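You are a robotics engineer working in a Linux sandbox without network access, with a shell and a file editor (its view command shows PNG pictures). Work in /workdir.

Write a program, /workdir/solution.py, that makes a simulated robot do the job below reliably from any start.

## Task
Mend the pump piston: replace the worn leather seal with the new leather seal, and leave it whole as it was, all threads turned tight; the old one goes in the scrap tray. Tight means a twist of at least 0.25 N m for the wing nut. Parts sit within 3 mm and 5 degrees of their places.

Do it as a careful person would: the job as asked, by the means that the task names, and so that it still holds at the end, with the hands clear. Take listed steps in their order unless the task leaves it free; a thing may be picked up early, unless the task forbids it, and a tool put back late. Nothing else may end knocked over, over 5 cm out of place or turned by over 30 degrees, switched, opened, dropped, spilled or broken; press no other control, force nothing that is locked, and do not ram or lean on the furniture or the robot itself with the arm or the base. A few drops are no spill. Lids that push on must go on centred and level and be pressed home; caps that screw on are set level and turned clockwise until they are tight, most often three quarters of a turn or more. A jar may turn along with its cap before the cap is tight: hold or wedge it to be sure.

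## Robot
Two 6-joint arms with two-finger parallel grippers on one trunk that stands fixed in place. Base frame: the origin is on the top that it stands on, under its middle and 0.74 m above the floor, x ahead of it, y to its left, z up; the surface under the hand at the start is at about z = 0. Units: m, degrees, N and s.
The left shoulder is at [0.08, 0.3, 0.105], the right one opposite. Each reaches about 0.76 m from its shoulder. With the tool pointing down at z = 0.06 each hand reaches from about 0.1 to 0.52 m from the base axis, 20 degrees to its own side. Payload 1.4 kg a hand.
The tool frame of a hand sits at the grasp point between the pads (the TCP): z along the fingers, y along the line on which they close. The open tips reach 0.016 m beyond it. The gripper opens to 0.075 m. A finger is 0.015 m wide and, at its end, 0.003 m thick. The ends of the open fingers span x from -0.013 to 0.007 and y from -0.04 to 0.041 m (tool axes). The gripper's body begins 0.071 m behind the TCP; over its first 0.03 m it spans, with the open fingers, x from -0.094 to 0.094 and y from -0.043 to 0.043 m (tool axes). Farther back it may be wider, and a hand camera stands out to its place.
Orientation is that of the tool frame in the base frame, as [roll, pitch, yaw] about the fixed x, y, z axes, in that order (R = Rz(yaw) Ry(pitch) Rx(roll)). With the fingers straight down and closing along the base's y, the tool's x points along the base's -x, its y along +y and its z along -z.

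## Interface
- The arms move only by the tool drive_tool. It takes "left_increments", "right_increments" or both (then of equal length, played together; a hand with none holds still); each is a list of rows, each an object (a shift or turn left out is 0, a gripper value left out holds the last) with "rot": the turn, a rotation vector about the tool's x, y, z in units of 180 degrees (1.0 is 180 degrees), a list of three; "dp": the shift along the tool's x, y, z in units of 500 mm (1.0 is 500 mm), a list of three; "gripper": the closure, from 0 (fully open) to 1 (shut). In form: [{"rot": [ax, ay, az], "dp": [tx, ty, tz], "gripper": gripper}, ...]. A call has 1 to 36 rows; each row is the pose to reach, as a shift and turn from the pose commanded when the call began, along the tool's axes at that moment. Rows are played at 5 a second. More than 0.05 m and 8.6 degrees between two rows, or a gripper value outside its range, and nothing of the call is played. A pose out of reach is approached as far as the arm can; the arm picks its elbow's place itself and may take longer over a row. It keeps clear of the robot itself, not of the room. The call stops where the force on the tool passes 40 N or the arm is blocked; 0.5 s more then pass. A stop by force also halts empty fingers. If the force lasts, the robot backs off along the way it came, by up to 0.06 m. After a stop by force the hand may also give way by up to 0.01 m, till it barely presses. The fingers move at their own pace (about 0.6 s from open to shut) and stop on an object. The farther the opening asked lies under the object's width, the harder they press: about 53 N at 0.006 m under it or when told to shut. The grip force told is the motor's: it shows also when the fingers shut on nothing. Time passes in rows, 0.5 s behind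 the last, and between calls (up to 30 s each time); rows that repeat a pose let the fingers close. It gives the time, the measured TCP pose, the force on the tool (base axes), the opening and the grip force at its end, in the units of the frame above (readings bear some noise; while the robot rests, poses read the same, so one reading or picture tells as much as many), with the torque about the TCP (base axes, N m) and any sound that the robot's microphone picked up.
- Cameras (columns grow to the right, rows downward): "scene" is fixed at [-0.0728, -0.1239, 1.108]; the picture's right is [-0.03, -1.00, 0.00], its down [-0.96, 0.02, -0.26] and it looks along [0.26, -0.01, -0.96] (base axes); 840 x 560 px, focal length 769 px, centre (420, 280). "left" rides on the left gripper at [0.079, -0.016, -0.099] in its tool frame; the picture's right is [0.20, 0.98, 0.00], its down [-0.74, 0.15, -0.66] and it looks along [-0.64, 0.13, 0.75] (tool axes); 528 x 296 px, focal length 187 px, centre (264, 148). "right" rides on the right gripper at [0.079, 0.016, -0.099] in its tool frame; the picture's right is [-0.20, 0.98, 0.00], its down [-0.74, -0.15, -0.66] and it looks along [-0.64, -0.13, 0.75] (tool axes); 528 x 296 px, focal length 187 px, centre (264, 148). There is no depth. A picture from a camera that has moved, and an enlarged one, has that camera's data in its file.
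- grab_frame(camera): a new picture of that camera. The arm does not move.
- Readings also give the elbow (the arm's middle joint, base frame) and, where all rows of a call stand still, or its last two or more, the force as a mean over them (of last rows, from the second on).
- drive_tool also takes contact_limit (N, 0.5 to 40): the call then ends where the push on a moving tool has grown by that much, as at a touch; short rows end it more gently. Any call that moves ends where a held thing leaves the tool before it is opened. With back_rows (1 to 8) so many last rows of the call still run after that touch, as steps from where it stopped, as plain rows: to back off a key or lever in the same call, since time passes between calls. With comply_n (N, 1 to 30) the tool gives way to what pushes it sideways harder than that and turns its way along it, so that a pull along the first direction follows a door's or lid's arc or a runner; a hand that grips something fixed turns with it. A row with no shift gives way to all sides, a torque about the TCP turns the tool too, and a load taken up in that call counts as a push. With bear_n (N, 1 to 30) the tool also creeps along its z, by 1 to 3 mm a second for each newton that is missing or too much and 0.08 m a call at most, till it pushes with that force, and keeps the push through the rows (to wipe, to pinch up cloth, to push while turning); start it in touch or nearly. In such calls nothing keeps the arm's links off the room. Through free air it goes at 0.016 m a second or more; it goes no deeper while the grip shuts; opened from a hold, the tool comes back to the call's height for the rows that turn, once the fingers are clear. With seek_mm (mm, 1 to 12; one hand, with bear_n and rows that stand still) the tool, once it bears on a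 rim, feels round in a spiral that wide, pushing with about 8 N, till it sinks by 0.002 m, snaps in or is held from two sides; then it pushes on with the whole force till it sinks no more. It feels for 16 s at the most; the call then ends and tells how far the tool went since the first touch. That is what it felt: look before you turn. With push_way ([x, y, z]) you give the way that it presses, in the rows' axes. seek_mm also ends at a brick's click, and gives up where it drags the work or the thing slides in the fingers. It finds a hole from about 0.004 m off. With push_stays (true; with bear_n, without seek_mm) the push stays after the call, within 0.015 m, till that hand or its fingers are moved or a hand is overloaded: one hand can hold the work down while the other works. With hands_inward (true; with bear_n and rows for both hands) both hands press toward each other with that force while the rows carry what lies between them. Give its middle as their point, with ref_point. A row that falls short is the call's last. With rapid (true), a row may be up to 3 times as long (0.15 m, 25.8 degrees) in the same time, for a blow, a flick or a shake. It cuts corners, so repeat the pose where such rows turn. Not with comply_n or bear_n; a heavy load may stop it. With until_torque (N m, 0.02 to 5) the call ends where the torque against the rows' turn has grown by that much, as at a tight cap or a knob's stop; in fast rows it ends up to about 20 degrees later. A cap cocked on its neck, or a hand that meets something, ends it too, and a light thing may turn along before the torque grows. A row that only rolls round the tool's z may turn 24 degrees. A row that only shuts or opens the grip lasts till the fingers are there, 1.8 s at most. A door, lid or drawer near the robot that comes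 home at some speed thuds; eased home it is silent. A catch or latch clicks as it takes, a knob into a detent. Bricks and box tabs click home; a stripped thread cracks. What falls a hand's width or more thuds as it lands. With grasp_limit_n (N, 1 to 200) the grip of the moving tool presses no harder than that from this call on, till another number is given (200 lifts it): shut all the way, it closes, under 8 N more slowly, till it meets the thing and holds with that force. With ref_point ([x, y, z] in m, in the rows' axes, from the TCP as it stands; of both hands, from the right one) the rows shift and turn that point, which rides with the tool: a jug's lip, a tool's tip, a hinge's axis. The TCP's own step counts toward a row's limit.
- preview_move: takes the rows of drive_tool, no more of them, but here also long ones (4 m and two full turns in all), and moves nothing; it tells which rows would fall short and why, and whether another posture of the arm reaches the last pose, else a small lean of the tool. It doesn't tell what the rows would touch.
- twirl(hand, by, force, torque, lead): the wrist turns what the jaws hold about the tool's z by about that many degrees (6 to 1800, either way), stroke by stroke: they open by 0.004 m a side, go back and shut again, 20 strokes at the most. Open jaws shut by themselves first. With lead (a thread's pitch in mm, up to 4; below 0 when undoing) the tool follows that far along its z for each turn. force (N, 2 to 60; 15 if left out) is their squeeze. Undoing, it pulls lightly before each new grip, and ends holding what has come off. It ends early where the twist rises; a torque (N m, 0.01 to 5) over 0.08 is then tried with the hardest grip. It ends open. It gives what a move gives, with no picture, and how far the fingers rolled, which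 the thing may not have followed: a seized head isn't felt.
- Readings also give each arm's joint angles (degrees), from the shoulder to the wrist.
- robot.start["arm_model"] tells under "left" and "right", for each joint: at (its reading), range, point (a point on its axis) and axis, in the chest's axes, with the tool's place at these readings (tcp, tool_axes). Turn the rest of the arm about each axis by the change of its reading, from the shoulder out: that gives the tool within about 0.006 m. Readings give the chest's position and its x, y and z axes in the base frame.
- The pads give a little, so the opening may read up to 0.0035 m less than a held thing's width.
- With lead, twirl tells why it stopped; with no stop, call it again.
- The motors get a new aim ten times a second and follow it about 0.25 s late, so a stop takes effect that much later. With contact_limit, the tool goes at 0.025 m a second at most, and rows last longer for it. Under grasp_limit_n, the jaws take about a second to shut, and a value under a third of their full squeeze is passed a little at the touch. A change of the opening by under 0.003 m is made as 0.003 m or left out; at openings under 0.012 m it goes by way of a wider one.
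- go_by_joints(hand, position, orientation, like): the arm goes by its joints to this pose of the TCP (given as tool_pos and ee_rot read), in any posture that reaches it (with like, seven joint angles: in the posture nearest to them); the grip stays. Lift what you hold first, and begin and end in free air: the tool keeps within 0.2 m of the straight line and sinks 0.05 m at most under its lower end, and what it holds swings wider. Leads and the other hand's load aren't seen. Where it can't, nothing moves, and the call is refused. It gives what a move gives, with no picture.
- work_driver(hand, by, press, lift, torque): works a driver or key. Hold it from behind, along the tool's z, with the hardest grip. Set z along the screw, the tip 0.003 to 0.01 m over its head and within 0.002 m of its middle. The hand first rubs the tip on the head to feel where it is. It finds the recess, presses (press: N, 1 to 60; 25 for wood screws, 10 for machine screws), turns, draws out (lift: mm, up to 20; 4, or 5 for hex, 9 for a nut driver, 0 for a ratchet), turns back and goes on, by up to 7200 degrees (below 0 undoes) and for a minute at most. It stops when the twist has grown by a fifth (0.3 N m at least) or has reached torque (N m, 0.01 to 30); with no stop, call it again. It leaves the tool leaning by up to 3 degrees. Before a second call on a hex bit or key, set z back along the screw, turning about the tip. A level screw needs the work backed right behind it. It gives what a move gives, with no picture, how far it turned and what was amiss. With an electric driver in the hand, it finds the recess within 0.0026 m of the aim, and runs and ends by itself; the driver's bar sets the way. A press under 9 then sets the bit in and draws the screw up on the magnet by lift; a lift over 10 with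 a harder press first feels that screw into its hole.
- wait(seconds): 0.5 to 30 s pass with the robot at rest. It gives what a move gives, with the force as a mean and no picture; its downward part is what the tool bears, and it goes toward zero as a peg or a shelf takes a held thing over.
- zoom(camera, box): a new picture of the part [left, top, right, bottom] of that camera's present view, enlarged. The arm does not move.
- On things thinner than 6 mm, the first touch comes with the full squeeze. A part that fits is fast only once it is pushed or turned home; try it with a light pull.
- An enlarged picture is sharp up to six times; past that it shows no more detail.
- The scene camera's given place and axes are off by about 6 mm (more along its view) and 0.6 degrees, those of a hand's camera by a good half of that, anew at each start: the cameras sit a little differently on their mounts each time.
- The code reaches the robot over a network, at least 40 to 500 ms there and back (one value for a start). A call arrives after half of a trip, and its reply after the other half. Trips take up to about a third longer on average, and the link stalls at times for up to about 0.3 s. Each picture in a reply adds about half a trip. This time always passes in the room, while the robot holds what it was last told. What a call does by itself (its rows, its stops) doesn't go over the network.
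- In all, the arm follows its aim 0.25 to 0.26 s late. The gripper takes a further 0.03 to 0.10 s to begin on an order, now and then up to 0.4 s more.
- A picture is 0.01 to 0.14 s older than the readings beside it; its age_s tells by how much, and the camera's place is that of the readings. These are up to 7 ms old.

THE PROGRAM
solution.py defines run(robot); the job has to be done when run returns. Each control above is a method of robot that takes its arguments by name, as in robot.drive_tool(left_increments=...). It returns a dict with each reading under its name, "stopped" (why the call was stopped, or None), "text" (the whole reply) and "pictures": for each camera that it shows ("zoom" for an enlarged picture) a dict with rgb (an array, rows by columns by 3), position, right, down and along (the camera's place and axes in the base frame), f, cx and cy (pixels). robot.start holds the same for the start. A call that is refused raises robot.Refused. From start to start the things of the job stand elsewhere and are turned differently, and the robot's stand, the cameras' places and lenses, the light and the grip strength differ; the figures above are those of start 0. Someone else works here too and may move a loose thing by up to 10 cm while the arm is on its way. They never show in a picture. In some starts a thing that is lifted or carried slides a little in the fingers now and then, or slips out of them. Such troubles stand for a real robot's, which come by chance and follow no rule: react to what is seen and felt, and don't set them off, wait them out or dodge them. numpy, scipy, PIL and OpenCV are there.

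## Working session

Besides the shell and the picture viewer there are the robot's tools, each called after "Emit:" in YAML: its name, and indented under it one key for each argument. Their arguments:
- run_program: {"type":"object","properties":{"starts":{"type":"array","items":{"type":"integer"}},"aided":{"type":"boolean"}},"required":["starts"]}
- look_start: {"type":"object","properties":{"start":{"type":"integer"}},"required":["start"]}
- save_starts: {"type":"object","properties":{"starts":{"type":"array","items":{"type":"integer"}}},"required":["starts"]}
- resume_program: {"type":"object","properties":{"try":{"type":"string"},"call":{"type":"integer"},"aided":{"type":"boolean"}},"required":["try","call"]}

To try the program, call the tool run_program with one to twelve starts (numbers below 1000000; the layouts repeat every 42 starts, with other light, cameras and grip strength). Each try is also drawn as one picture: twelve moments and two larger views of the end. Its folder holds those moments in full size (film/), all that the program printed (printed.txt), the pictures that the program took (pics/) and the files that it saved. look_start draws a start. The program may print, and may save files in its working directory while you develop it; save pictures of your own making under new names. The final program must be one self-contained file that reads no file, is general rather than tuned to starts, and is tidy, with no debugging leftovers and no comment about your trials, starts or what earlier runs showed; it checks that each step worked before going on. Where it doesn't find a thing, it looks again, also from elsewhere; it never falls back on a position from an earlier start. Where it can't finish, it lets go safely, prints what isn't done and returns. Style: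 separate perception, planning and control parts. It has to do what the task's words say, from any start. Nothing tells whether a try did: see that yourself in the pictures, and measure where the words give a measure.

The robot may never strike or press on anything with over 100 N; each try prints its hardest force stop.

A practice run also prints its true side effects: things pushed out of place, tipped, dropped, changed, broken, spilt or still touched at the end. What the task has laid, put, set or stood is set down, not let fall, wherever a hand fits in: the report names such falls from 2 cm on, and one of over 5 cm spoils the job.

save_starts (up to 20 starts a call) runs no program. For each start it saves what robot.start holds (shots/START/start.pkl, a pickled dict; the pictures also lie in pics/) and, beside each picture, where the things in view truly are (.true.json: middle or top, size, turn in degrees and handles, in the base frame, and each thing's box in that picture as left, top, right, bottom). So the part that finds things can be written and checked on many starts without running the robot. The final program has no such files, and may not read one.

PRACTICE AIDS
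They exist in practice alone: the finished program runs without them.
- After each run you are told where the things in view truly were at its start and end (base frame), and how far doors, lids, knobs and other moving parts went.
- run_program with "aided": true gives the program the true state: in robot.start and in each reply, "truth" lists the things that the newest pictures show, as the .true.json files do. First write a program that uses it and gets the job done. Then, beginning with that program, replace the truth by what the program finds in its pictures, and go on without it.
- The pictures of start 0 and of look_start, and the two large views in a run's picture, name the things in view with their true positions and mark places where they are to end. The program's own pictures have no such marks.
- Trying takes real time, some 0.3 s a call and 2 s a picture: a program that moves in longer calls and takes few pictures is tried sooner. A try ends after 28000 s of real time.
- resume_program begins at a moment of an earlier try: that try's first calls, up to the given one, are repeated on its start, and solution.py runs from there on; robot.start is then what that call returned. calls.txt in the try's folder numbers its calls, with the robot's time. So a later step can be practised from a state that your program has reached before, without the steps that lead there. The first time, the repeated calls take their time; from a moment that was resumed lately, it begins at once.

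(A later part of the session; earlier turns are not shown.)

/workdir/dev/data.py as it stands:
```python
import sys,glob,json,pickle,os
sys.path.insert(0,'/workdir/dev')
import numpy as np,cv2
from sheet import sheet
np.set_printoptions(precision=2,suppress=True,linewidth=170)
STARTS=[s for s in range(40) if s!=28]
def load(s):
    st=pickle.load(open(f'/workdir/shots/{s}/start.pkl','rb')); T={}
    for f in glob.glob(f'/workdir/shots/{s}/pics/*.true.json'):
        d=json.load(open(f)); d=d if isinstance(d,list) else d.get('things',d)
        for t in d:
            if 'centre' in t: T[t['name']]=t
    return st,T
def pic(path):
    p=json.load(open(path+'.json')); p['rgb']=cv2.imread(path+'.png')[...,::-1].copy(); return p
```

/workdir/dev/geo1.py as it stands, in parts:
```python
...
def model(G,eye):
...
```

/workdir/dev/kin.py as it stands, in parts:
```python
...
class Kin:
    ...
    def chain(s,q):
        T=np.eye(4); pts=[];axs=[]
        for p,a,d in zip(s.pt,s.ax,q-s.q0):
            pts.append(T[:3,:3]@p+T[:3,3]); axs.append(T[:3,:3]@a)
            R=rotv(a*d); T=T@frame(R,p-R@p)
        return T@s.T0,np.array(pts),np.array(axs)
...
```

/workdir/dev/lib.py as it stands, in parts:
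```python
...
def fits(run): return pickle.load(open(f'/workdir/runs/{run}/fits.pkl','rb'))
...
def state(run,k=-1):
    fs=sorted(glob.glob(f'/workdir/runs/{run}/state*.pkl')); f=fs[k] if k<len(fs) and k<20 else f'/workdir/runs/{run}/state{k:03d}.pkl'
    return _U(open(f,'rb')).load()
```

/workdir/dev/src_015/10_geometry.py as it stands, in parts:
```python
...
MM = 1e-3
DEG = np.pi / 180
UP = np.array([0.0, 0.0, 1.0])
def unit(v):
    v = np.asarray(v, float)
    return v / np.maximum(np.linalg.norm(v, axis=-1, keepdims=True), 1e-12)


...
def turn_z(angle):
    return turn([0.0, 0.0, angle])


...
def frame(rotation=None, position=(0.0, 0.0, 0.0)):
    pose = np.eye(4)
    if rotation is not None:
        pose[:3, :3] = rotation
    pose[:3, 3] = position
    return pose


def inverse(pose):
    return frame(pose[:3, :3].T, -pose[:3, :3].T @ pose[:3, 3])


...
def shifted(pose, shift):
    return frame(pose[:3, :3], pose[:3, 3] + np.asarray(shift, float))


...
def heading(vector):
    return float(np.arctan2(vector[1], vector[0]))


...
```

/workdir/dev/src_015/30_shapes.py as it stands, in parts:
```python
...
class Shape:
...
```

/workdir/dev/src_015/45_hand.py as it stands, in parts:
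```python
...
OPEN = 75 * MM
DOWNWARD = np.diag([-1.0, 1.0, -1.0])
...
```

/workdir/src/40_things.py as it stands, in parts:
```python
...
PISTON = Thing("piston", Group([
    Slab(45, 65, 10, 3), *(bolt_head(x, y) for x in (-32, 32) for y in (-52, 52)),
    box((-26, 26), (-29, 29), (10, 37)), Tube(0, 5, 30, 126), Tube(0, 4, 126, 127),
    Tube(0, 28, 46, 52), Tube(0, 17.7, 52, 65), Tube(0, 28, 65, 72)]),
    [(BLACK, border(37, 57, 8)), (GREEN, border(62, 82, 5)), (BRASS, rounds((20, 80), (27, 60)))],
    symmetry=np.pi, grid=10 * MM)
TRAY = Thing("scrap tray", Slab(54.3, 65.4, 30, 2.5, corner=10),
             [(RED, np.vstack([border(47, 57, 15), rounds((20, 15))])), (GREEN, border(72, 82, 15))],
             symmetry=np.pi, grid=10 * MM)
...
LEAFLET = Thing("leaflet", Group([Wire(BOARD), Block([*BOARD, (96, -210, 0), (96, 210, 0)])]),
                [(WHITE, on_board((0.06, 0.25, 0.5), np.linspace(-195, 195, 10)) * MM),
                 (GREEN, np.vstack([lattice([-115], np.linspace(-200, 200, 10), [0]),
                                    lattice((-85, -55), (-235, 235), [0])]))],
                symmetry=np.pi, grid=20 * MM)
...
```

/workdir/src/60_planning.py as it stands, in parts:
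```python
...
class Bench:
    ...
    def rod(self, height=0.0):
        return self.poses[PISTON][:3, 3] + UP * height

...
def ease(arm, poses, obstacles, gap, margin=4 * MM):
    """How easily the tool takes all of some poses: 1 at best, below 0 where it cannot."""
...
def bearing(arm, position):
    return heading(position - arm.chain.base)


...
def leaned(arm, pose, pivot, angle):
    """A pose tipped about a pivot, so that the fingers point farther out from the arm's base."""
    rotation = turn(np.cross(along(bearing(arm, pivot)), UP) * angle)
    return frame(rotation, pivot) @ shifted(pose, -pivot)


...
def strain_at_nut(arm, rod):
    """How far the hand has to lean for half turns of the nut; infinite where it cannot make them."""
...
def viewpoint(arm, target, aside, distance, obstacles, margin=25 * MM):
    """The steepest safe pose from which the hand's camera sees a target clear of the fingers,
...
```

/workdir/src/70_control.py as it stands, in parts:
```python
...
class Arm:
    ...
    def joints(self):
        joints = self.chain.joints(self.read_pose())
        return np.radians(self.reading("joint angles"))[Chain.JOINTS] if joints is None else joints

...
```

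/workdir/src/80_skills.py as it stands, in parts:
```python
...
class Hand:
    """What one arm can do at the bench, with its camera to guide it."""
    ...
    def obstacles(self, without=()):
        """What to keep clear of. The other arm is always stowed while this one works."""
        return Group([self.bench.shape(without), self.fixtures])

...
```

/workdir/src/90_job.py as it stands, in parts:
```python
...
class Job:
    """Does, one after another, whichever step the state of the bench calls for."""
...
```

```bash
cd /workdir && awk 'NR>=440 && NR<=530' runs/019_start18/log.txt | grep -v "match" | sed 's/  */ /g' | cut -c1-190 | head -60; tail -3 runs/019_start18/log.txt | cut -c1-400; sed -n 594,640p runs/019_start18/log.txt | grep -v match | sed 's/  */ /g' | cut -c1-190
```

```text
519.8 #329 trim False err [-5.1 -8.2 -4.8]
519.8 #330 see_held True grip [-1.3 -0.1 19.1] tilt 6.5 at [251.3 15.1 125.8]
521.8 #331 glide r n2 err [ 0.5 -1.1 -4.1] q [-0.1 -0.4 1.6 -1.2 0.1 -0.2] at [255. 20. 145.] F[2. 3. 3.] Tz 0.03 gap 32.9/36
530.7 #339 trim False err [ -0. 0.1 -10. ]
530.7 #340 see_held True grip [-1.5 -0.2 19.3] tilt 5.3 at [256.8 24.1 119.5]
532.8 #341 glide r n2 err [-0.1 -0.8 -4.2] q [-0.1 -0.4 1.5 -1.1 -0.1 -0.2] at [254. 20. 145.] F[-1. -2. -0.] Tz 0.01 gap 32.9/35
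541.8 #349 trim False err [-2.1 -2.7 -3.5]
541.8 #350 see_held True grip [-1.6 -0.1 19.4] tilt 4.1 at [254.1 20.9 125.9]
543.7 #351 glide r n1 err [-0.8 -0.8 -5.4] q [-0. -0.7 2.2 -1.7 -0.2 -0.2] at [253. 20. 144.] F[-1. -3. -2.] Tz 0.00 gap 32.9/35
552.6 #359 trim False err [-2.2 -2.9 -4.1]
552.6 #360 see_held True grip [-1.6 -0.2 19.3] tilt 4.3 at [254.1 20.9 125.6]
554.4 #361 glide r n1 err [-0.2 -0.1 -5.8] q [ 0.1 -0.7 2.3 -1.9 0.1 -0. ] at [254. 20. 144.] F[0. 0. 0.] Tz 0.01 gap 32.9/35
563.3 #369 trim False err [ 0.4 0.3 -6.9]
563.3 #370 see_held True grip [-1.5 -0.2 19.3] tilt 5.2 at [256.9 23.8 122.4]
565.3 #371 glide r n2 err [-0.1 -0. -5.9] q [ 0.1 -0.4 2. -1.7 0.1 -0.1] at [254. 20. 143.] F[2. 2. 1.] Tz 0.03 gap 32.9/35
574.2 #379 trim False err [-1.8 -2.8 -3.6]
574.2 #379 -> [256.2 23.7 -0.5]
575.7 #380 glide r n2 err [-0.9 -0.6 5.2] q [ 0.1 -1. 0.2 -0.1 0. 0.1] at [251. 16. 144.] F[2. 4. 8.] Tz 0.03 gap 32.9/35
575.7 #381 see_held True grip [-1.5 -0.2 19.2] tilt 4.3 at [253.7 20.7 125.1]
575.7 #381 lift 0.128
577.7 #382 glide r n2 err [-1. -2.3 -4.5] q [-0. -0.4 1.6 -0.8 0.1 0. ] at [250. 14. 152.] F[-1. -0. 0.] Tz 0.01 gap 32.9/35
577.7 #382 line_up 1.025
577.7 #383 see_held True grip [-1.5 -0.2 19.2] tilt 4.1 at [252.7 18.4 133.3]
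579.5 #384 glide r n1 err [-0.5 0.1 -5.7] q [ 0.3 -0.5 2. -1.7 0.4 -0. ] at [254. 21. 144.] F[2. 0. 0.] Tz 0.00 gap 32.9/35
588.4 #392 trim False err [-1.6 -2.7 -3.8]
588.4 #393 see_held True grip [-1.3 -0.2 18.9] tilt 4.3 at [254.6 20.8 125.9]
590.2 #394 glide r n1 err [ 0.4 1.2 -4. ] q [ 0.2 -0.2 1.2 -1.3 0.4 0.1] at [255. 22. 145.] F[-0. -1. 0.] Tz 0.00 gap 32.9/35
599.5 #402 trim False err [-0.8 -2.2 -3.4]
599.5 #403 see_held True grip [-1.5 -0.2 19.1] tilt 3.3 at [255.8 21.7 126. ]
601.3 #404 glide r n1 err [ 0.5 -0.3 -4. ] q [ 0.1 -0. 1. -0.8 0.4 -0. ] at [255. 20. 145.] F[0. 2. 3.] Tz -0.03 gap 32.9/35
610.4 #412 trim False err [-2.2 -2.8 -3.6]
610.4 #413 see_held True grip [-1.6 -0.2 19.1] tilt 4.0 at [254.4 21. 126.1]
612.2 #414 glide r n1 err [-0.3 -0.7 -5.1] q [ 0.1 -0.4 1.7 -1.3 0.3 -0.1] at [254. 20. 144.] F[1. 2. 1.] Tz 0.01 gap 32.9/34
621.1 #422 trim False err [-2.2 -4.8 -3.7]
621.1 #423 see_held True grip [-1.5 -0.2 19.1] tilt 3.3 at [253.8 18.9 126.1]
622.9 #424 glide r n1 err [-0.2 -0.2 -5.5] q [ 0.1 -0.5 2. -1.7 0.1 -0. ] at [254. 20. 144.] F[-1. -1. -0.] Tz 0.01 gap 32.9/34
631.8 #432 trim False err [-1.2 -2.6 -3.7]
631.8 #433 see_held True grip [-1.5 -0.2 19. ] tilt 3.7 at [254.9 21. 125.9]
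633.7 #434 glide r n1 err [ 0.6 0. -4.8] q [-0. -0.1 1.3 -1.1 0.1 -0. ] at [255. 20. 144.] F[3. 4. 2.] Tz -0.05 gap 32.9/35
642.6 #442 trim False err [-2.6 -3.2 -3.7]
642.6 #442 -> [257. 23.5 -0.3]
644.2 #443 glide r n2 err [-1.1 -0.2 5.3] q [ 0.1 -1. 0.1 -0. -0.1 -0. ] at [251. 16. 144.] F[2. 3. 8.] Tz 0.02 gap 32.9/34
644.2 #444 see_held True grip [-1.4 -0.2 19. ] tilt 3.5 at [253.5 20.4 125.3]
644.2 #444 lift 0.128
646.2 #445 glide r n2 err [-1.3 -2.4 -4.7] q [ 0. -0.5 1.7 -0.9 0.1 0. ] at [249. 14. 152.] F[2. 2. 2.] Tz 0.04 gap 32.9/35
646.2 #445 line_up 1.025
646.2 #446 see_held True grip [-1.3 -0.2 18.9] tilt 3.2 at [252.1 18. 133.4]
648.0 #447 glide r n1 err [ 0.5 -0.3 -6.5] q [-0. -0.3 1.9 -1.7 0.1 -0. ] at [255. 20. 142.] F[1. 1. 0.] Tz 0.00 gap 32.9/35
656.9 #455 trim False err [ 0.6 0.9 -11.7]
656.9 #456 see_held True grip [-1.5 -0.2 19. ] tilt 5.1 at [256.8 24.7 117.6]
658.9 #457 glide r n2 err [-0.5 -1.6 -4.3] q [-0. -0.4 1.6 -1. -0. -0.2] at [253. 19. 145.] F[0. 1. 2.] Tz -0.02 gap 32.9/35
667.8 #465 trim False err [-2.7 -4.7 -3.6]
667.8 #466 see_held True grip [-1.4 -0.2 18.9] tilt 3.5 at [253.4 19.1 126.1]
669.6 #467 glide r n1 err [-0.4 -1.2 -4.3] q [ 0.1 -0.5 1.7 -1.2 0.4 0. ] at [254. 20. 145.] F[-1. -1. -0.] Tz 0.00 gap 32.9/35
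678.6 #475 trim False err [-1.6 -2.5 -3.9]
678.6 #476 see_held True grip [-1.5 -0.2 19. ] tilt 3.7 at [254.9 21.5 125.7]
680.4 #477 glide r n1 err [-0.6 -0.5 -5.2] q [ 0.1 -0.5 1.9 -1.5 0.1 -0. ] at [253. 20. 144.] F[ 0. 0. -1.] Tz 0.01 gap 32.9/34
1073.1 #727 end; real 2184 cpu 63
1073.1 #727 left errors [ 0.06  0.08 -0.11 -2.22  2.05 -0.6  -1.74 -0.28  0.01 -0.24 -0.13 -1.25  0.38  0.22  0.13] lead [0.64 1.25 1.03 1.76 0.84 1.24 0.39 0.83 1.18 1.55 0.61 1.6 ] break [2.6  2.62 1.54 1.87 1.53 1.52]
1073.1 #727 right errors [-0.36  0.28  0.24  2.48  0.59 -0.17  0.78  0.43  0.09 -0.34  0.36  0.1   0.16  0.49 -0.07] lead [0.64 1.51 1.8  1.69 1.21 1.31 0.41 1.13 0.9  1.84 1.3  1.19] break [2.71 1.87 1.64 1.83 1.82 1.71]
785.0 #574 set_down St[137. 24. 0.]
788.1 #575 glide r n6 err [ 1.1 -1.9 -1.3] q [-0.3 0.4 -0.1 0.5 -0.2 -0.4] at [136. 18. 57.] F[2. 4. 1.] Tz 0.07 gap 32.9/35
788.1 #576 see_held True grip [-1.5 -0.2 18.7] tilt 0.8 at [137.6 21.4 38.9]
788.1 #576 lower [136.8 23.7 0. ] 1.076
790.8 #577 glide r n6 err [1. 0.8 3.3] q [-0.3 0.1 -0.9 1. -0.2 0.1] at [136. 21. 19.] F[2. 4. 6.] Tz -0.03 gap 32.9/35
790.8 #577 -> True
790.8 #577 let_go
791.9 #578 set_gap F[-0. -2. 1.] Tz 0.00 gap 45.8/0
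794.0 #579 glide r n5 err [0.3 1.6 0.8] q [-0. -0.1 -0. -0.3 -0.1 -0.1] at [132. 17. 75.] F[1. 1. 1.] Tz 0.03 gap 45.8/0
794.0 #579 see_on_table spacer
794.0 #580 -> True
794.0 #580 fit spacer
794.0 #580 choose spacer .
794.0 #580 -> (right 0.140)
794.0 #580 stow
794.0 #580 take spacer 0.140
797.2 #581 glide r n3 err [0.9 3. 1.3] q [-0.1 0.2 -0.5 -0.1 0.1 0.6] at [137. 21. 75.] F[0. 1. 1.] Tz -0.02 gap 53.8/0
797.2 #581 see_on_table spacer
797.2 #582 -> True
797.2 #582 close_on spacer [138.2 25.5 -0. ] 1.335 [ 2.2 0. 19.4]
799.7 #583 glide r n5 err [1.1 1. 1.3] q [-0.1 -0.1 -0.2 0. 0.1 -0.2] at [139. 26. 27.] F[1. 2. 0.] Tz 0.02 gap 53.8/0
799.7 #583 trim True err [ 0.7 -0.7 1.3]
801.2 #584 glide r n2 err [ 0.4 -0.3 -1.1] q [-0.1 0.3 -0.1 0. -0. 0. ] at [139. 24. 19.] F[-1. -2. -1.] Tz 0.00 gap 53.8/0
803.0 #585 shut F[-0. 0. 0.] Tz 0.02 gap 33.4/36
803.0 #585 lift 0.030
804.9 #586 glide r n4 err [1.2 2.2 0.5] q [-0.1 0.2 -0.5 -0. 0. -0. ] at [141. 26. 59.] F[0. 5. 1.] Tz -0.01 gap 33.6/30
804.9 #587 see_held True grip [ 1.7 -0.3 18.8] tilt 0.1 at [141. 26.9 40.6]
804.9 #587 put_on_rod
804.9 #587 start_on_rod 1.025 0.005
807.8 #588 glide r n7 err [ 1.7 2.7 -2.3] q [-0. 0.6 -0.3 -0.4 -0.2 -0.6] at [258. 26. 162.] F[3. 3. 2.] Tz 0.05 gap 33.6/31
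807.8 #588 line_up 1.025
807.8 #589 see_held True grip [ 1.8 -0.4 18.8] tilt 0.2 at [258.4 26.6 142.7]
809.9 #590 glide r n2 err [ 0.1 1.8 -3.3] q [ 0.1 0.8 -0.4 0.1 0.1 0.2] at [257. 24. 147.] F[1. 3. 2.] Tz 0.00 gap 33.6/30
813.2 #593 trim True err [-0.1 0.3 0.1]
813.2 #594 see_held True grip [ 1.8 -0.4 18.7] tilt 0.5 at [257.1 22.8 130.2]
822.6 #602 trim False err [-0.3 0.3 -0.8]
822.6 #603 see_held True grip [ 1.9 -0.3 18.7] tilt 0.3 at [257.2 23.7 130.1]
```

```bash
cd /workdir && awk 'NR>=395 && NR<=441' runs/019_start18/log.txt | grep -v "match" | sed 's/  */ /g' | cut -c1-190 | head -60; cat > dev/t.py <<'E'
from lib import *
job=state('019_start18',-1)
F=fits('019_start18')
arm=job.hands[1].arm
for f in F:
    if f['name']=='spacer' and (300<f['tag']<345 or 585<f['tag']<600):
        s,p,g,n,grip=f['tools'][1]
        G=inverse(p)@f['pose']
        print(f['tag'],'joints',arm.model.joints(p)/DEG,'grip axis',G[:3,2], 'load axis',f['pose'][:3,2])
print(arm.chain.limits/DEG)
E
cd dev && python t.py
```

```text
467.2 #288 see_held True grip [ 0.2 -0.1 26.9] tilt 4.4 at [256.4 24.2 108.5]
469.3 #289 glide r n2 err [ 0.4 0.2 -7.5] q [ 0.1 -0.1 1.9 -1.6 0.3 -0.2] at [254. 21. 150.] F[1. 2. 0.] Tz 0.01 gap 23.5/34
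478.2 #297 trim False err [ 0.9 0.8 -20.1]
478.2 #297 -> [255.6 23.2 -0.6]
479.8 #298 glide r n2 err [ 0.5 0.9 -9.2] q [ 0. 0.8 1. -1. 0. 0. ] at [253. 20. 136.] F[4. 6. 2.] Tz 0.01 gap 23.5/34
479.8 #299 see_held True grip [ 0.4 -0.1 26.8] tilt 5.3 at [256.5 24.2 109.7]
479.8 #299 -> [255.6 23. 0.2]
479.8 #299 lower [255.6 23. 76.2] 1.025
482.5 #300 glide r n6 err [-0.2 -0.6 0.5] q [ 0.1 -1.2 1.5 -1.4 0.4 -0.1] at [254. 20. 101.] F[-1. -3. 1.] Tz 0.02 gap 23.5/34
482.5 #300 -> True
482.5 #300 let_go
483.6 #301 set_gap F[2. 3. 4.] Tz 0.01 gap 36.3/0
485.7 #302 glide r n5 err [ 0.2 -0.1 -8. ] q [-0. 0.7 1. -0.7 -0. -0.1] at [249. 13. 146.] F[2. 2. 1.] Tz 0.04 gap 36.3/0
485.7 #303 fit spacer
485.7 #303 choose spacer .
485.7 #303 -> (right 0.140)
485.7 #303 stow
485.7 #303 take spacer 0.140
489.8 #304 glide r n6 err [-4.7 -3.6 -9. ] q [ 0.5 1.2 0.7 0.1 -0.3 -0. ] at [128. 14. 66.] F[-0. 4. 1.] Tz 0.07 gap 54.5/0
489.8 #304 see_on_table spacer
489.8 #305 -> True
489.8 #305 close_on spacer [137.2 32. 0.4] 1.078 [ 2.2 0. 19.4]
492.0 #306 glide r n4 err [-2.6 -3.6 -3.8] q [ 0.2 0.2 0.7 -0.1 -0.3 0. ] at [134. 28. 22.] F[0. 2. 2.] Tz 0.04 gap 54.5/0
500.9 #314 trim False err [-0.8 -2.6 -2.5]
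502.4 #315 glide r n2 err [-0.8 -1.9 -1. ] q [ 0. -0.1 0.4 -0.1 -0. 0. ] at [135. 27. 19.] F[1. 2. 3.] Tz 0.05 gap 54.5/0
504.1 #316 shut F[2. 4. 5.] Tz 0.02 gap 33.1/36
504.1 #316 lift 0.030
506.0 #317 glide r n4 err [-0.3 -2.1 -5.9] q [ 0. 0.2 1.1 -0.9 0.1 -0. ] at [135. 25. 53.] F[2. 4. 2.] Tz 0.04 gap 32.9/36
506.0 #318 see_held True grip [-1. -0.2 19.6] tilt 0.5 at [137.4 28.6 34. ]
506.0 #318 put_on_rod
506.0 #318 start_on_rod 1.025 0.005
509.0 #319 glide r n7 err [ 0.3 0.3 -3.5] q [ 0.1 0.2 0.6 -0.5 0.2 0. ] at [255. 20. 161.] F[2. 3. 2.] Tz -0.02 gap 32.9/36
509.0 #319 line_up 1.025
509.0 #320 see_held True grip [-1.2 -0.3 19.9] tilt 0.2 at [257.4 24.2 141.3]
510.8 #321 glide r n1 err [-2.6 -3.7 -4.8] q [0.1 0.2 0.8 0.4 0.2 0.1] at [251. 16. 145.] F[2. 4. 4.] Tz 0.04 gap 32.9/36
519.8 #329 trim False err [-5.1 -8.2 -4.8]
305 joints [ 79.06  12.87 101.93  53.13  90.71  16.25] grip axis [-0.1  -0.01 -0.99] load axis [ 0. -0.  1.]
318 joints [ 78.95  12.25 105.49  46.03  92.15  16.22] grip axis [-0.19 -0.   -0.98] load axis [-0.    0.01  1.  ]
320 joints [60.41 20.   70.76 72.24 89.19  1.1 ] grip axis [-0.19 -0.   -0.98] load axis [-0.  0.  1.]
330 joints [60.59 13.5  83.22 63.3  89.46  1.25] grip axis [-0.13 -0.02 -0.99] load axis [-0.05 -0.1   0.99]
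340 joints [60.83 17.27 79.66 64.53 89.96  1.2 ] grip axis [-0.12 -0.01 -0.99] load axis [-0.05 -0.08  1.  ]
587 joints [78.32 15.51 99.95 51.19 88.99  1.62] grip axis [-0.12 -0.   -0.99] load axis [-0. -0.  1.]
589 joints [60.3  25.89 62.18 78.51 88.77  0.7 ] grip axis [-0.13  0.   -0.99] load axis [-0.  0.  1.]
594 joints [60.27 24.32 67.4  75.05 89.12  1.35] grip axis [-0.13  0.   -0.99] load axis [-0.    0.01  1.  ]
[[-148.  173.]
 [ -88.  118.]
 [  20.  175.]
 [ -88.   88.]
 [   2.  178.]
 [-118.  118.]]
```

```bash
cd /workdir && awk 'NR>=262 && NR<=396' runs/019_start18/log.txt | grep -v "match\|->\|stow\|choose" | sed 's/  */ /g' | cut -c1-175 | head -100
```

```text
293.7 #160 glide r n2 err [-3.3 -5.7 -9.5] q [ 0. 0.2 1.9 -0.1 0.1 0.2] at [249. 11. 137.] F[3. 4. 2.] Tz -0.07 gap 75.0/0
293.7 #160 close_on worn seal [256.8 23.7 72. ] 1.025 [ 2.3 0. 20.4]
295.6 #161 glide r n4 err [-3. -5.3 -3.3] q [ 0. -0.2 1.1 0.3 0.1 0.2] at [254. 18. 95.] F[2. 2. 3.] Tz -0.07 gap 75.0/0
304.6 #169 trim False err [-3.1 -4.8 -2.8]
306.1 #170 glide r n2 err [-2.2 -2.8 -2.9] q [ 0.1 0. 0.6 0.2 -0. 0.1] at [251. 15. 90.] F[2. 3. 2.] Tz 0.01 gap 75.0/0
307.9 #171 shut F[2. 2. 1.] Tz 0.03 gap 59.6/12
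307.9 #171 lift 0.135
310.4 #172 glide r n7 err [-1.3 -2.4 -4.4] q [-0. -0.7 1.9 -1.1 -0. -0. ] at [247. 10. 155.] F[ 1. -2. -0.] Tz 0.04 gap 59.3/12
310.4 #173 see_held True grip [-10.2 -0.2 17. ] tilt 1.2 at [254.2 20.6 140.1]
315.0 #174 glide r n15 err [-1.8 -0. -1.4] q [-0.1 0.4 0. 0.5 -0.1 -0.6] at [ 311. -373. 125.] F[ 3. -2. 1.] Tz 0.04 gap 59.3/12
315.0 #174 see_on_table scrap tray
315.0 #176 set_down St[ 268. -255. 4.]
318.6 #177 glide r n6 err [-3.8 -4.8 -0.2] q [-0.9 -0.4 0.3 0.7 0.1 -1.2] at [ 252. -259. 69.] F[-0. -1. 2.] Tz 0.06 gap 59.3/13
318.6 #178 see_held True grip [-10. -0.2 16.9] tilt 0.7 at [ 264.3 -259.4 53.8]
318.6 #178 lower [ 268.3 -254.6 4. ] -0.047
321.7 #179 glide r n8 err [-5. -3.6 5.6] q [-0.7 -0.4 -1. 2.9 0. -0.4] at [ 251. -257. 22.] F[ 3. 0. 10.] Tz -0.08 gap 59.3/12
321.7 #179 let_go
322.8 #180 set_gap F[0. 3. 4.] Tz -0.05 gap 72.5/0
324.9 #181 glide r n5 err [ 0.8 -0.1 -1. ] q [-0.1 -0.3 0.4 -0.6 -0. -0. ] at [ 245. -258. 76.] F[ 0. -0. -0.] Tz 0.03 gap 72.5/0
324.9 #181 see_on_table worn seal
324.9 #182 fit new seal
330.6 #183 glide r n17 err [ 3.9 -0.4 3.2] q [ 0.3 -0.7 -0.1 -0.5 -1.1 -0.4] at [ 95. -473. 215.] F[1. 1. 0.] Tz 0.05 gap 72.5/0
330.6 #183 take new seal 0.262
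335.0 #184 glide l n16 err [1.9 0.1 0.6] q [-0.1 0.2 -0.3 -0.1 -0.4 -1.2] at [333. 271. 75.] F[-0. 0. 0.] Tz -0.07 gap 74.7/0
335.0 #184 see_on_table new seal
335.0 #185 close_on new seal [347.2 271.8 -0. ] -0.108 [ 3.6 0. 20.7]
337.6 #186 glide l n5 err [-1. -2.2 1.6] q [ 0.4 -0.3 -0. 0.3 0. 0.4] at [344. 270. 28.] F[ 0. -1. 1.] Tz 0.03 gap 74.7/0
338.8 #187 trim True err [-0.4 -0.6 0.1]
340.2 #188 glide l n2 err [ 0.2 -0.1 0.7] q [ 0. -0.1 -0.1 0.1 -0. -0.1] at [346. 271. 21.] F[-0. -0. -0.] Tz -0.02 gap 74.7/0
342.0 #189 shut F[ 0. -0. -0.] Tz 0.00 gap 59.8/14
342.0 #189 lift 0.030
343.9 #190 glide l n4 err [ 2.1 -0.6 1.2] q [ 0.1 0.1 -0.3 -0.1 0. 0.1] at [347. 270. 62.] F[ 0. -1. 0.] Tz -0.01 gap 59.8/14
343.9 #191 see_held True grip [ 3.5 0.2 21.4] tilt 0.7 at [349.4 270.4 40.8]
343.9 #191 put_on_rod
343.9 #191 start_on_rod -0.952 0.005
347.4 #192 glide l n10 err [-0.4 -2.2 1.4] q [ 0.2 -0.1 -0.1 -0.3 -0.2 -0.4] at [255. 23. 168.] F[ 1. -1. 0.] Tz -0.04 gap 59.8/14
347.4 #192 line_up -0.952
347.4 #193 see_held True grip [ 3.5 0.2 21.3] tilt 0.4 at [256.2 21.3 146.4]
349.5 #194 glide l n2 err [-1.3 -1.2 -0.4] q [ 0.2 0.1 -0. 0. -0.1 0.2] at [254. 25. 152.] F[ 1. -2. 1.] Tz -0.01 gap 59.8/14
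357.3 #201 trim True err [-0.1 -0.2 0.6]
357.3 #202 see_held True grip [ 3.6 0.2 21.3] tilt 0.7 at [256.8 24.3 130.8]
363.4 #207 trim True err [-0.2 -0.2 -0.1]
363.4 #208 see_held True grip [ 3.6 0.2 21.2] tilt 0.3 at [256.2 23.2 129.8]
366.1 #210 trim True err [-0.1 0.2 -0.6]
366.1 #211 see_held True grip [ 3.6 0.2 21.3] tilt 0.9 at [256.6 24.1 129.6]
368.8 #213 trim True err [ 0.2 0.2 -0.5]
368.8 #214 see_held True grip [ 3.6 0.2 21.3] tilt 0.5 at [255.8 23.3 129.6]
370.7 #215 glide l n2 err [0.1 0.1 0.3] q [ 0. 0. -0.1 0.1 0.1 0.1] at [256. 24. 141.] F[-0. 1. -1.] Tz 0.01 gap 59.8/14
370.7 #216 see_held True grip [ 3.5 0.2 21.3] tilt 2.2 at [256.3 22.9 119.6]
370.7 #216 lower [256.3 23.3 72.1] -0.952
373.9 #217 glide l n8 err [-0.2 -0.6 2.9] q [ 0.1 -0.1 -0.5 0.5 0.1 0.1] at [255. 24. 94.] F[ 0. -1. 2.] Tz 0.01 gap 59.8/13
373.9 #217 let_go
375.0 #218 set_gap F[-0. 0. 0.] Tz -0.02 gap 71.8/0
377.1 #219 glide l n5 err [ 0.3 -0.6 0.8] q [ 0. -0.2 0. -0.2 -0. -0.1] at [247. 35. 148.] F[-2. 2. 0.] Tz 0.00 gap 71.8/0
377.1 #220 fit follower
384.9 #221 glide l n25 err [-1. -1. 4.3] q [ 0.3 -0.5 -0.6 0.3 1. 1.2] at [ 60. 510. 236.] F[ 0. -1. 0.] Tz 0.11 gap 74.7/0
384.9 #221 take follower 0.140
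392.0 #222 glide r n29 err [-1.1 -4.6 -4.7] q [0.4 0.3 0.9 0. 1. 1.4] at [127. -83. 78.] F[1. 3. 1.] Tz -0.11 gap 39.6/0
392.0 #222 see_on_table follower
392.0 #223 close_on follower [125.2 -66.9 1. ] 1.275 [ 3.4 0. 28.3]
394.3 #224 glide r n4 err [-1.9 -4.7 -4.7] q [ 0.2 0.7 0.5 0.2 0. -0. ] at [123. -72. 31.] F[1. 4. 3.] Tz 0.02 gap 39.6/0
403.2 #232 trim False err [-0.2 -0.2 -1. ]
404.7 #233 glide r n2 err [-0.6 -1.5 -1.3] q [-0. 0. 0.3 -0. -0.1 -0.1] at [124. -70. 29.] F[2. 0. 2.] Tz 0.05 gap 39.6/0
406.9 #234 shut F[2. 2. 4.] Tz 0.07 gap 23.5/35
406.9 #234 lift 0.031
408.8 #235 glide r n4 err [-0.7 -3.9 -4.8] q [-0.1 0.4 0.8 -0.1 -0.1 -0.1] at [123. -75. 63.] F[ 2. 3. -0.] Tz 0.01 gap 23.5/34
408.8 #236 see_held True grip [ 1.6 -0.3 27.1] tilt 1.1 at [123.7 -72.1 36.3]
408.8 #236 put_on_rod
408.8 #236 start_on_rod 1.025 0.005
412.6 #237 glide r n11 err [-2.5 -1.8 -8. ] q [ 0.2 0.1 1.8 -0.6 -0.1 -0.4] at [253. 19. 164.] F[4. 4. 2.] Tz 0.06 gap 23.5/35
412.6 #237 line_up 1.025
412.6 #238 see_held True grip [ 1.5 -0.3 27.4] tilt 1.3 at [254.1 21.8 136.6]
414.4 #239 glide r n1 err [-3.7 -4.3 -5.4] q [ 0.1 0.1 1.2 0.4 -0.2 -0. ] at [251. 16. 153.] F[2. 4. 4.] Tz 0.00 gap 23.5/34
423.5 #247 trim False err [-4.1 -7.1 -5.6]
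423.5 #248 see_held True grip [ 0.1 -0.1 27. ] tilt 7.4 at [252.9 17. 125.4]
425.6 #249 glide r n2 err [-0.1 -1.1 -5.8] q [ 0. -0.8 2.5 -1.9 0.1 -0.2] at [254. 20. 151.] F[0. 1. 0.] Tz 0.03 gap 23.5/34
434.5 #257 trim False err [ 0.6 0.8 -19.1]
434.5 #258 see_held True grip [ 0.3 -0.1 26.8] tilt 4.8 at [256.7 24.1 110.2]
436.4 #259 glide r n2 err [ 0.2 -0.2 -6.1] q [ 0.1 -0.3 1.8 -1.4 0.2 -0.2] at [254. 21. 152.] F[2. 3. 2.] Tz 0.01 gap 23.5/34
445.3 #267 trim False err [ 0.8 1. -22.5]
445.3 #268 see_held True grip [ 0.3 -0.1 26.9] tilt 3.9 at [256.4 24.2 107.4]
447.4 #269 glide r n2 err [ 0.4 0.4 -7.9] q [ 0.1 0.1 1.7 -1.4 0.2 -0.2] at [255. 21. 149.] F[3. 4. 2.] Tz 0.02 gap 23.5/34
456.4 #277 trim False err [ 0.6 1. -19.2]
456.4 #278 see_held True grip [ 0.2 -0.1 26.9] tilt 4.6 at [256.3 24.1 110.4]
458.4 #279 glide r n2 err [-0.1 -0. -6.6] q [ 0.1 -0.6 2.4 -2. 0.2 -0.2] at [254. 21. 151.] F[ 1. -2. -2.] Tz 0.01 gap 23.5/34
467.2 #287 trim False err [ 0.8 1.1 -21.1]
```

```bash
cd /workdir/dev && cat > t.py <<'E'
from lib import *
class R: 
    Refused=Exception
for s in STARTS:
    st,T=load(s); r=R(); r.start=st
    job=Job(r); b=job.bench
    names=list(T)
    if s==0: print(names)
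    p=[t for n,t in T.items() if 'vice' in n or 'piston' in n][0]
    b.poses[PISTON]=frame(turn_z(np.radians(p['yaw'])),p['centre'][:2]+[0])
    out=[]
    for h in job.hands:
        ok=[viewpoint(h.arm,b.rod(60*MM),a*DEG,d*MM,h.obstacles()) is not None for a,d in Hand.CALIBRATION_VIEWS]
        out.append((''.join('x' if o else '.' for o in ok), '%.2f'%np.linalg.norm((b.rod()-h.arm.chain.base)[:2]), '%.1f'%(strain_at_nut(h.arm,b.rod())/DEG)))
    print(s,b.rod()[:2],*out)
E
python t.py
```

```text
['piston body', 'new leather seal', 'follower', 'spacer', 'wing nut', 'worn leather seal', 'leaflet', 'bench oiler', 'scrap tray', 'tallow tin']
0 [ 0.21 -0.18] ('xxx.xx.x..', '0.50', 'inf') ('.xxxxx..xx', '0.19', '0.0')
1 [0.31 0.07] ('xxxxxxxxxx', '0.34', '0.0') ('xxxxxxxx..', '0.45', 'inf')
2 [0.31 0.07] ('xxxxxxxxxx', '0.34', '0.0') ('xxxxxxxx..', '0.45', 'inf')
3 [0.31 0.07] ('xxxxxxxxxx', '0.34', '0.0') ('xxxxxxxx..', '0.45', 'inf')
4 [ 0.26 -0.28] ('xxxxxxxx..', '0.61', 'inf') ('.xxxxx..xx', '0.20', '0.0')
5 [0.26 0.02] ('xxxxxxxxxx', '0.34', '0.0') ('xxxxxxxx..', '0.38', '1.2')
6 [0.31 0.07] ('xxxxxxxxxx', '0.34', '0.0') ('xxxxxxxx..', '0.45', 'inf')
7 [ 0.31 -0.03] ('xxxxxxxx..', '0.41', '3.5') ('xxxxxxxx..', '0.37', '0.6')
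8 [ 0.31 -0.18] ('xxxxxxxx..', '0.54', 'inf') ('xxxxxxxxxx', '0.28', '0.0')
9 [ 0.31 -0.03] ('xxxxxxxx..', '0.41', '3.6') ('xxxxxxxx..', '0.37', '0.5')
10 [0.31 0.07] ('xxxxxxxxxx', '0.34', '0.0') ('xxxxxxxx..', '0.45', 'inf')
11 [0.31 0.07] ('xxxxxxxxxx', '0.34', '0.0') ('xxxxxxxx..', '0.45', 'inf')
12 [ 0.26 -0.18] ('xxxxxxxx..', '0.52', 'inf') ('xxxxxxxxxx', '0.23', '0.0')
13 [ 0.26 -0.28] ('xxxxxxxx..', '0.61', 'inf') ('.xxxxx..xx', '0.20', '0.0')
14 [ 0.31 -0.18] ('xxxxxxxx..', '0.54', 'inf') ('xxxxxxxxxx', '0.28', '0.0')
15 [0.31 0.07] ('xxxxxxxxxx', '0.34', '0.0') ('xxxxxxxx..', '0.45', 'inf')
16 [0.31 0.07] ('xxxxxxxxxx', '0.34', '0.0') ('xxxxxxxx..', '0.45', 'inf')
17 [0.31 0.07] ('xxxxxxxxxx', '0.34', '0.0') ('xxxxxxxx..', '0.45', 'inf')
18 [0.26 0.02] ('xxxxxxxxxx', '0.34', '0.0') ('xxxxxxxx..', '0.38', '1.1')
19 [0.26 0.02] ('xxxxxxxxxx', '0.34', '0.0') ('xxxxxxxx..', '0.38', '1.2')
20 [0.26 0.02] ('xxxxxxxxxx', '0.34', '0.0') ('xxxxxxxx..', '0.38', '1.2')
21 [0.31 0.17] ('xxxxxxxxxx', '0.28', '0.0') ('xxxxxxxx..', '0.53', 'inf')
22 [ 0.21 -0.18] ('xxx.xxxx..', '0.50', 'inf') ('.xxxxx..xx', '0.19', '0.0')
23 [0.31 0.07] ('xxxxxxxxxx', '0.34', '0.0') ('xxxxxxxx..', '0.45', 'inf')
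24 [0.31 0.07] ('xxxxxxxxxx', '0.34', '0.0') ('xxxxxxxx..', '0.45', 'inf')
25 [0.31 0.07] ('xxxxxxxxxx', '0.34', '0.0') ('xxxxxxxx..', '0.45', 'inf')
26 [ 0.21 -0.23] ('xxx..x.x..', '0.55', 'inf') ('..xx.x..xx', '0.17', '1.0')
27 [0.31 0.07] ('xxxxxxxxxx', '0.34', '0.0') ('xxxxxxxx..', '0.45', 'inf')
29 [0.31 0.17] ('xxxxxxxxxx', '0.28', '0.0') ('xxxxxxxx..', '0.53', 'inf')
30 [ 0.31 -0.03] ('xxxxxxxx..', '0.41', '3.5') ('xxxxxxxx..', '0.37', '0.5')
31 [ 0.26 -0.18] ('xxxxxxxx..', '0.52', 'inf') ('xxxxxxxxxx', '0.23', '0.0')
32 [0.31 0.07] ('xxxxxxxxxx', '0.34', '0.0') ('xxxxxxxx..', '0.45', 'inf')
33 [ 0.26 -0.18] ('xxxxxxxx..', '0.52', 'inf') ('xxxxxxxxxx', '0.23', '0.0')
34 [ 0.31 -0.09] ('xxxxxxxx..', '0.46', '14.0') ('xxxxxxxxxx', '0.33', '0.0')
35 [ 0.31 -0.18] ('xxxxxxxx..', '0.54', 'inf') ('xxxxxxxxxx', '0.28', '0.0')
36 [0.31 0.07] ('xxxxxxxxxx', '0.34', '0.0') ('xxxxxxxx..', '0.45', 'inf')
37 [0.31 0.07] ('xxxxxxxxxx', '0.34', '0.0') ('xxxxxxxx..', '0.45', 'inf')
38 [0.31 0.07] ('xxxxxxxxxx', '0.34', '0.0') ('xxxxxxxx..', '0.45', 'inf')
39 [0.31 0.07] ('xxxxxxxxxx', '0.34', '0.0') ('xxxxxxxx..', '0.45', 'inf')
```

```bash
cd /workdir/dev && head -30 ../runs/019_start4/log.txt | sed 's/  */ /g' | cut -c1-170; cat > t.py <<'E'
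from lib import *
job=state('019_start4',1); b=job.bench
for t,p in b.poses.items(): print(t.name,p[:3,3],heading(p[:3,0])/DEG)
st,T=load(4)
for n,t in T.items(): print(n,t['centre'],t.get('yaw'))
h=job.hands[1]; arm=h.arm
for a,d in Hand.CALIBRATION_VIEWS:
    print(a,d,[viewpoint(arm,b.rod(60*MM),a*DEG,d*MM,o) is not None for o in (h.obstacles(),h.obstacles([LEAFLET]),h.obstacles([TRAY]),h.fixtures,Shape())])
E
python t.py
```

```text
 0.0 #0 survey
 0.0 #0 search_bench piston .
 0.0 #2 match stack pic 2 sup 0.84 seen 1.00 at [ 267. -291.3 -13. ] d [ 7. 8.7 -13. -0.9 -0.1 -0.3]
 0.0 #2 -> True
 0.0 #2 search_bench new seal None
 0.0 #4 match seal pic 4 sup 0.91 seen 0.56 at [ 284.9 -200.6 -4.5] d [14.9 -5.6 -4.5 -1. 0.3 0. ]
 0.0 #4 -> True
 0.0 #4 search_bench scrap tray None
 0.0 #6 match tray pic 6 sup 0.90 seen 1.00 at [ 301.2 -557.6 -14.2] d [ 11.2 12.4 -14.2 -1.6 -0.6 -0.6]
 0.0 #6 match tray pic 6 sup 0.46 seen 1.00 at [ 279.4 -555.7 0.4] d [-10.6 14.3 0.4 -0.3 0.4 0.2]
 0.0 #6 -> True
 0.0 #6 stow
 12.0 #8 glide l n26 err [-0.1 2.8 3. ] q [ 0.4 -0.2 -0.3 -0.6 0.5 -0.8] at [ 94. 499. 223.] F[ 2. -1. -1.] Tz -0.04 gap 74.9/0
 12.0 #8 stow
 19.1 #10 glide r n26 err [-2.5 -0.3 2.3] q [ 0.4 -0.4 -0.1 -0.1 1.4 -0.1] at [ 92. -497. 222.] F[ 2. 2. -2.] Tz -0.06 gap 74.9/0
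 19.1 #11 search_bench scrap tray
 19.1 #13 match tray pic 13 sup 0.88 seen 1.00 at [ 301.3 -557.6 -14.3] d [ 11.3 12.4 -14.3 -1.7 -0.7 -0.6]
 19.1 #13 match tray pic 13 sup 0.46 seen 1.00 at [ 279.2 -555.9 0.6] d [-10.8 14.1 0.6 -0.3 0.4 0.2]
 19.1 #13 -> True
 19.1 #13 search_bench leaflet
 19.1 #15 match leaflet pic 15 sup 0.94 seen 0.97 at [ 537.3 -393.3 -4.1] d [ 7.3 -3.3 -4.1 -0.7 2.7 1.8]
 19.1 #15 -> True
 19.1 #15 put_aside wing nut
 19.1 #15 stow
 19.1 #15 calibrate
 26.3 #16 glide r n17 err [ 0.4 2.1 -1.8] q [-0.4 -0. 0.3 -0.4 -1.1 -0.1] at [ 238. -298. 189.] F[-1. -2. -2.] Tz 0.02 gap 74.9/0
 26.3 #17 match fingers pic 17 sup 1.00 seen 1.00 at [ 241.8 -298.3 187.8] d [ 1. -1.7 1.4 0. 0. -0. ]
 26.3 #17 match stack pic 17 sup 0.75 seen 0.99 at [ 255. -272.4 -1.8] d [-12. 18.9 -1.8 2.2 1.3 1.2]
 31.2 #18 glide r n12 err [ 0.1 -0.7 0.4] q [ 0. 0. -0.2 0. 0.2 -0.6] at [ 242. -291. 180.] F[-0. 1. 1.] Tz 0.03 gap 74.9/0
 31.2 #19 match stack pic 19 sup 0.76 seen 0.98 at [ 268.2 -289.8 0.2] d [ 1.2 1.5 0.2 0.4 -0.2 -0.5]
piston [ 0.27 -0.29  0.  ] -0.25460014750745175
worn seal [ 0.27 -0.29  0.07] -0.25460014750745175
follower [ 0.27 -0.29  0.08] -0.25460014750745175
spacer [ 0.27 -0.29  0.1 ] -0.25460014750745175
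wing nut [ 0.27 -0.29  0.11] -0.25460014750745175
new seal [ 0.28 -0.2   0.  ] -0.002924038691791476
scrap tray [ 0.3  -0.56  0.  ] -0.632654131738362
leaflet [ 0.54 -0.39  0.  ] -8.184340005680108
piston body [0.26, -0.28, 0.059] -90.0
new leather seal [0.284, -0.179, 0.009] 132.0
follower [0.26, -0.28, 0.089] -90.0
spacer [0.26, -0.28, 0.108] -90.0
wing nut [0.26, -0.28, 0.126] -90.0
worn leather seal [0.26, -0.28, 0.081] -90.0
leaflet [0.537, -0.376, 0.133] -97.0
bench oiler [0.62, 0.26, 0.086] -60.0
tallow tin [0.63, 0.14, 0.023] -80.0
scrap tray [0.29, -0.55, 0.015] -90.0
guest cup [0.211, 0.681, 0.042] -135.0
0 270 [False, False, False, False, True]
45 250 [True, True, True, True, True]
85 220 [True, True, True, True, True]
-85 220 [False, False, False, True, True]
-45 240 [True, True, True, True, True]
0 220 [False, False, False, True, True]
25 290 [False, False, False, False, True]
-25 290 [False, False, False, False, True]
65 200 [False, False, False, True, True]
-65 200 [False, False, False, True, True]
```

```bash
cd /workdir/dev && cat > t.py <<'E'
from lib import *
class R: 
    Refused=Exception
def viewpoint2(arm, target, aside, distance, obstacles, margin=25 * MM):
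    rotation = turn_z(bearing(arm, target) + aside) @ DOWNWARD
    sideways = (0.5, -0.5) if arm.part else (-arm.mount[1, 3] / distance,)
    leans = sorted(range(-20, 50, 5), key=abs)
    for farther, lean, side in itertools.product((0, 25*MM, -25*MM, 50*MM), np.radians(leans), sideways):
        sight = unit([-0.38, side, 1.0]) * (distance+farther)
        pose = leaned(arm, frame(rotation, target - rotation @ (arm.mount[:3, 3] + sight)), target, lean)
        if pose[2, 3] > 65 * MM and ease(arm, [pose], obstacles, OPEN, margin) > 0:
            return pose, lean, farther
    return None
for s in (0,4,26,12,5,1,7,21):
    st,T=load(s); r=R(); r.start=st
    job=Job(r); b=job.bench
    p=T['piston body']
    b.poses[PISTON]=frame(turn_z(np.radians(p['yaw']+90)),p['centre'][:2]+[0])
    for part in Job.OLD_STACK: b.poses[part]=shifted(b.poses[PISTON],UP*part.seat)
    out=[]
    for h in job.hands:
        ok=[viewpoint(h.arm,b.rod(60*MM),a*DEG,d*MM,h.obstacles()) is not None for a,d in Hand.CALIBRATION_VIEWS]
        ok2=[viewpoint2(h.arm,b.rod(60*MM),a*DEG,d*MM,h.obstacles()) for a,d in Hand.CALIBRATION_VIEWS]
        print(s,b.rod()[:2],h.arm.side,''.join('x' if o else '.' for o in ok), ' '.join('%d/%d'%(round(o[1]/DEG),o[2]/MM) if o else '.' for o in ok2))
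E
python t.py
```

```text
0 [ 0.21 -0.18] left xx..xx.x.. 25/0 20/0 25/25 20/50 25/0 30/0 25/-25 30/0 20/25 20/50
0 [ 0.21 -0.18] right .x..xx.... 10/-25 15/0 . . 10/0 20/0 . . 5/25 15/50
4 [ 0.26 -0.28] left xx..xxxx.. 40/0 40/0 35/25 35/25 40/0 45/0 35/0 35/0 45/25 40/25
4 [ 0.26 -0.28] right .xx.x..... 10/-25 10/0 5/0 10/25 10/0 10/25 . . 15/50 15/50
26 [ 0.21 -0.23] left xx...x.x.. 30/0 30/0 35/25 . 35/25 35/0 30/-25 40/0 30/25 .
26 [ 0.21 -0.23] right .......... . . . . . . . . . .
12 [ 0.26 -0.18] left xx..xxxx.. 25/0 25/0 20/25 20/25 25/0 30/0 25/0 25/0 30/25 40/25
12 [ 0.26 -0.18] right xx..xxxx.. 15/0 10/0 10/25 10/25 5/0 20/0 20/0 20/0 5/25 10/50
5 [0.26 0.02] left xx..xxxx.. 15/0 10/0 10/25 10/25 10/0 25/0 15/0 15/0 30/25 5/25
5 [0.26 0.02] right xx..xxxx.. 15/0 10/0 10/25 10/25 10/0 25/0 15/0 15/0 45/25 30/25
1 [0.31 0.07] left xx..xxxx.. 15/0 10/0 10/25 10/25 10/0 20/0 15/0 15/0 30/25 5/25
1 [0.31 0.07] right xx..xxxx.. 20/0 15/0 15/25 15/25 15/0 25/0 20/0 20/0 45/25 30/25
7 [ 0.31 -0.03] left xx..xxxx.. 15/0 15/0 10/25 10/25 15/0 25/0 15/0 20/0 30/25 45/25
7 [ 0.31 -0.03] right xx..xxxx.. 15/0 10/0 10/25 10/25 10/0 20/0 15/0 15/0 5/25 30/25
21 [0.31 0.17] left xx..xxxx.. 10/0 10/0 5/25 5/25 5/0 20/0 15/0 15/0 30/25 5/25
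21 [0.31 0.17] right xx..xxxx.. 25/0 25/0 25/25 25/25 25/0 30/0 25/0 25/0 40/25 30/25
```

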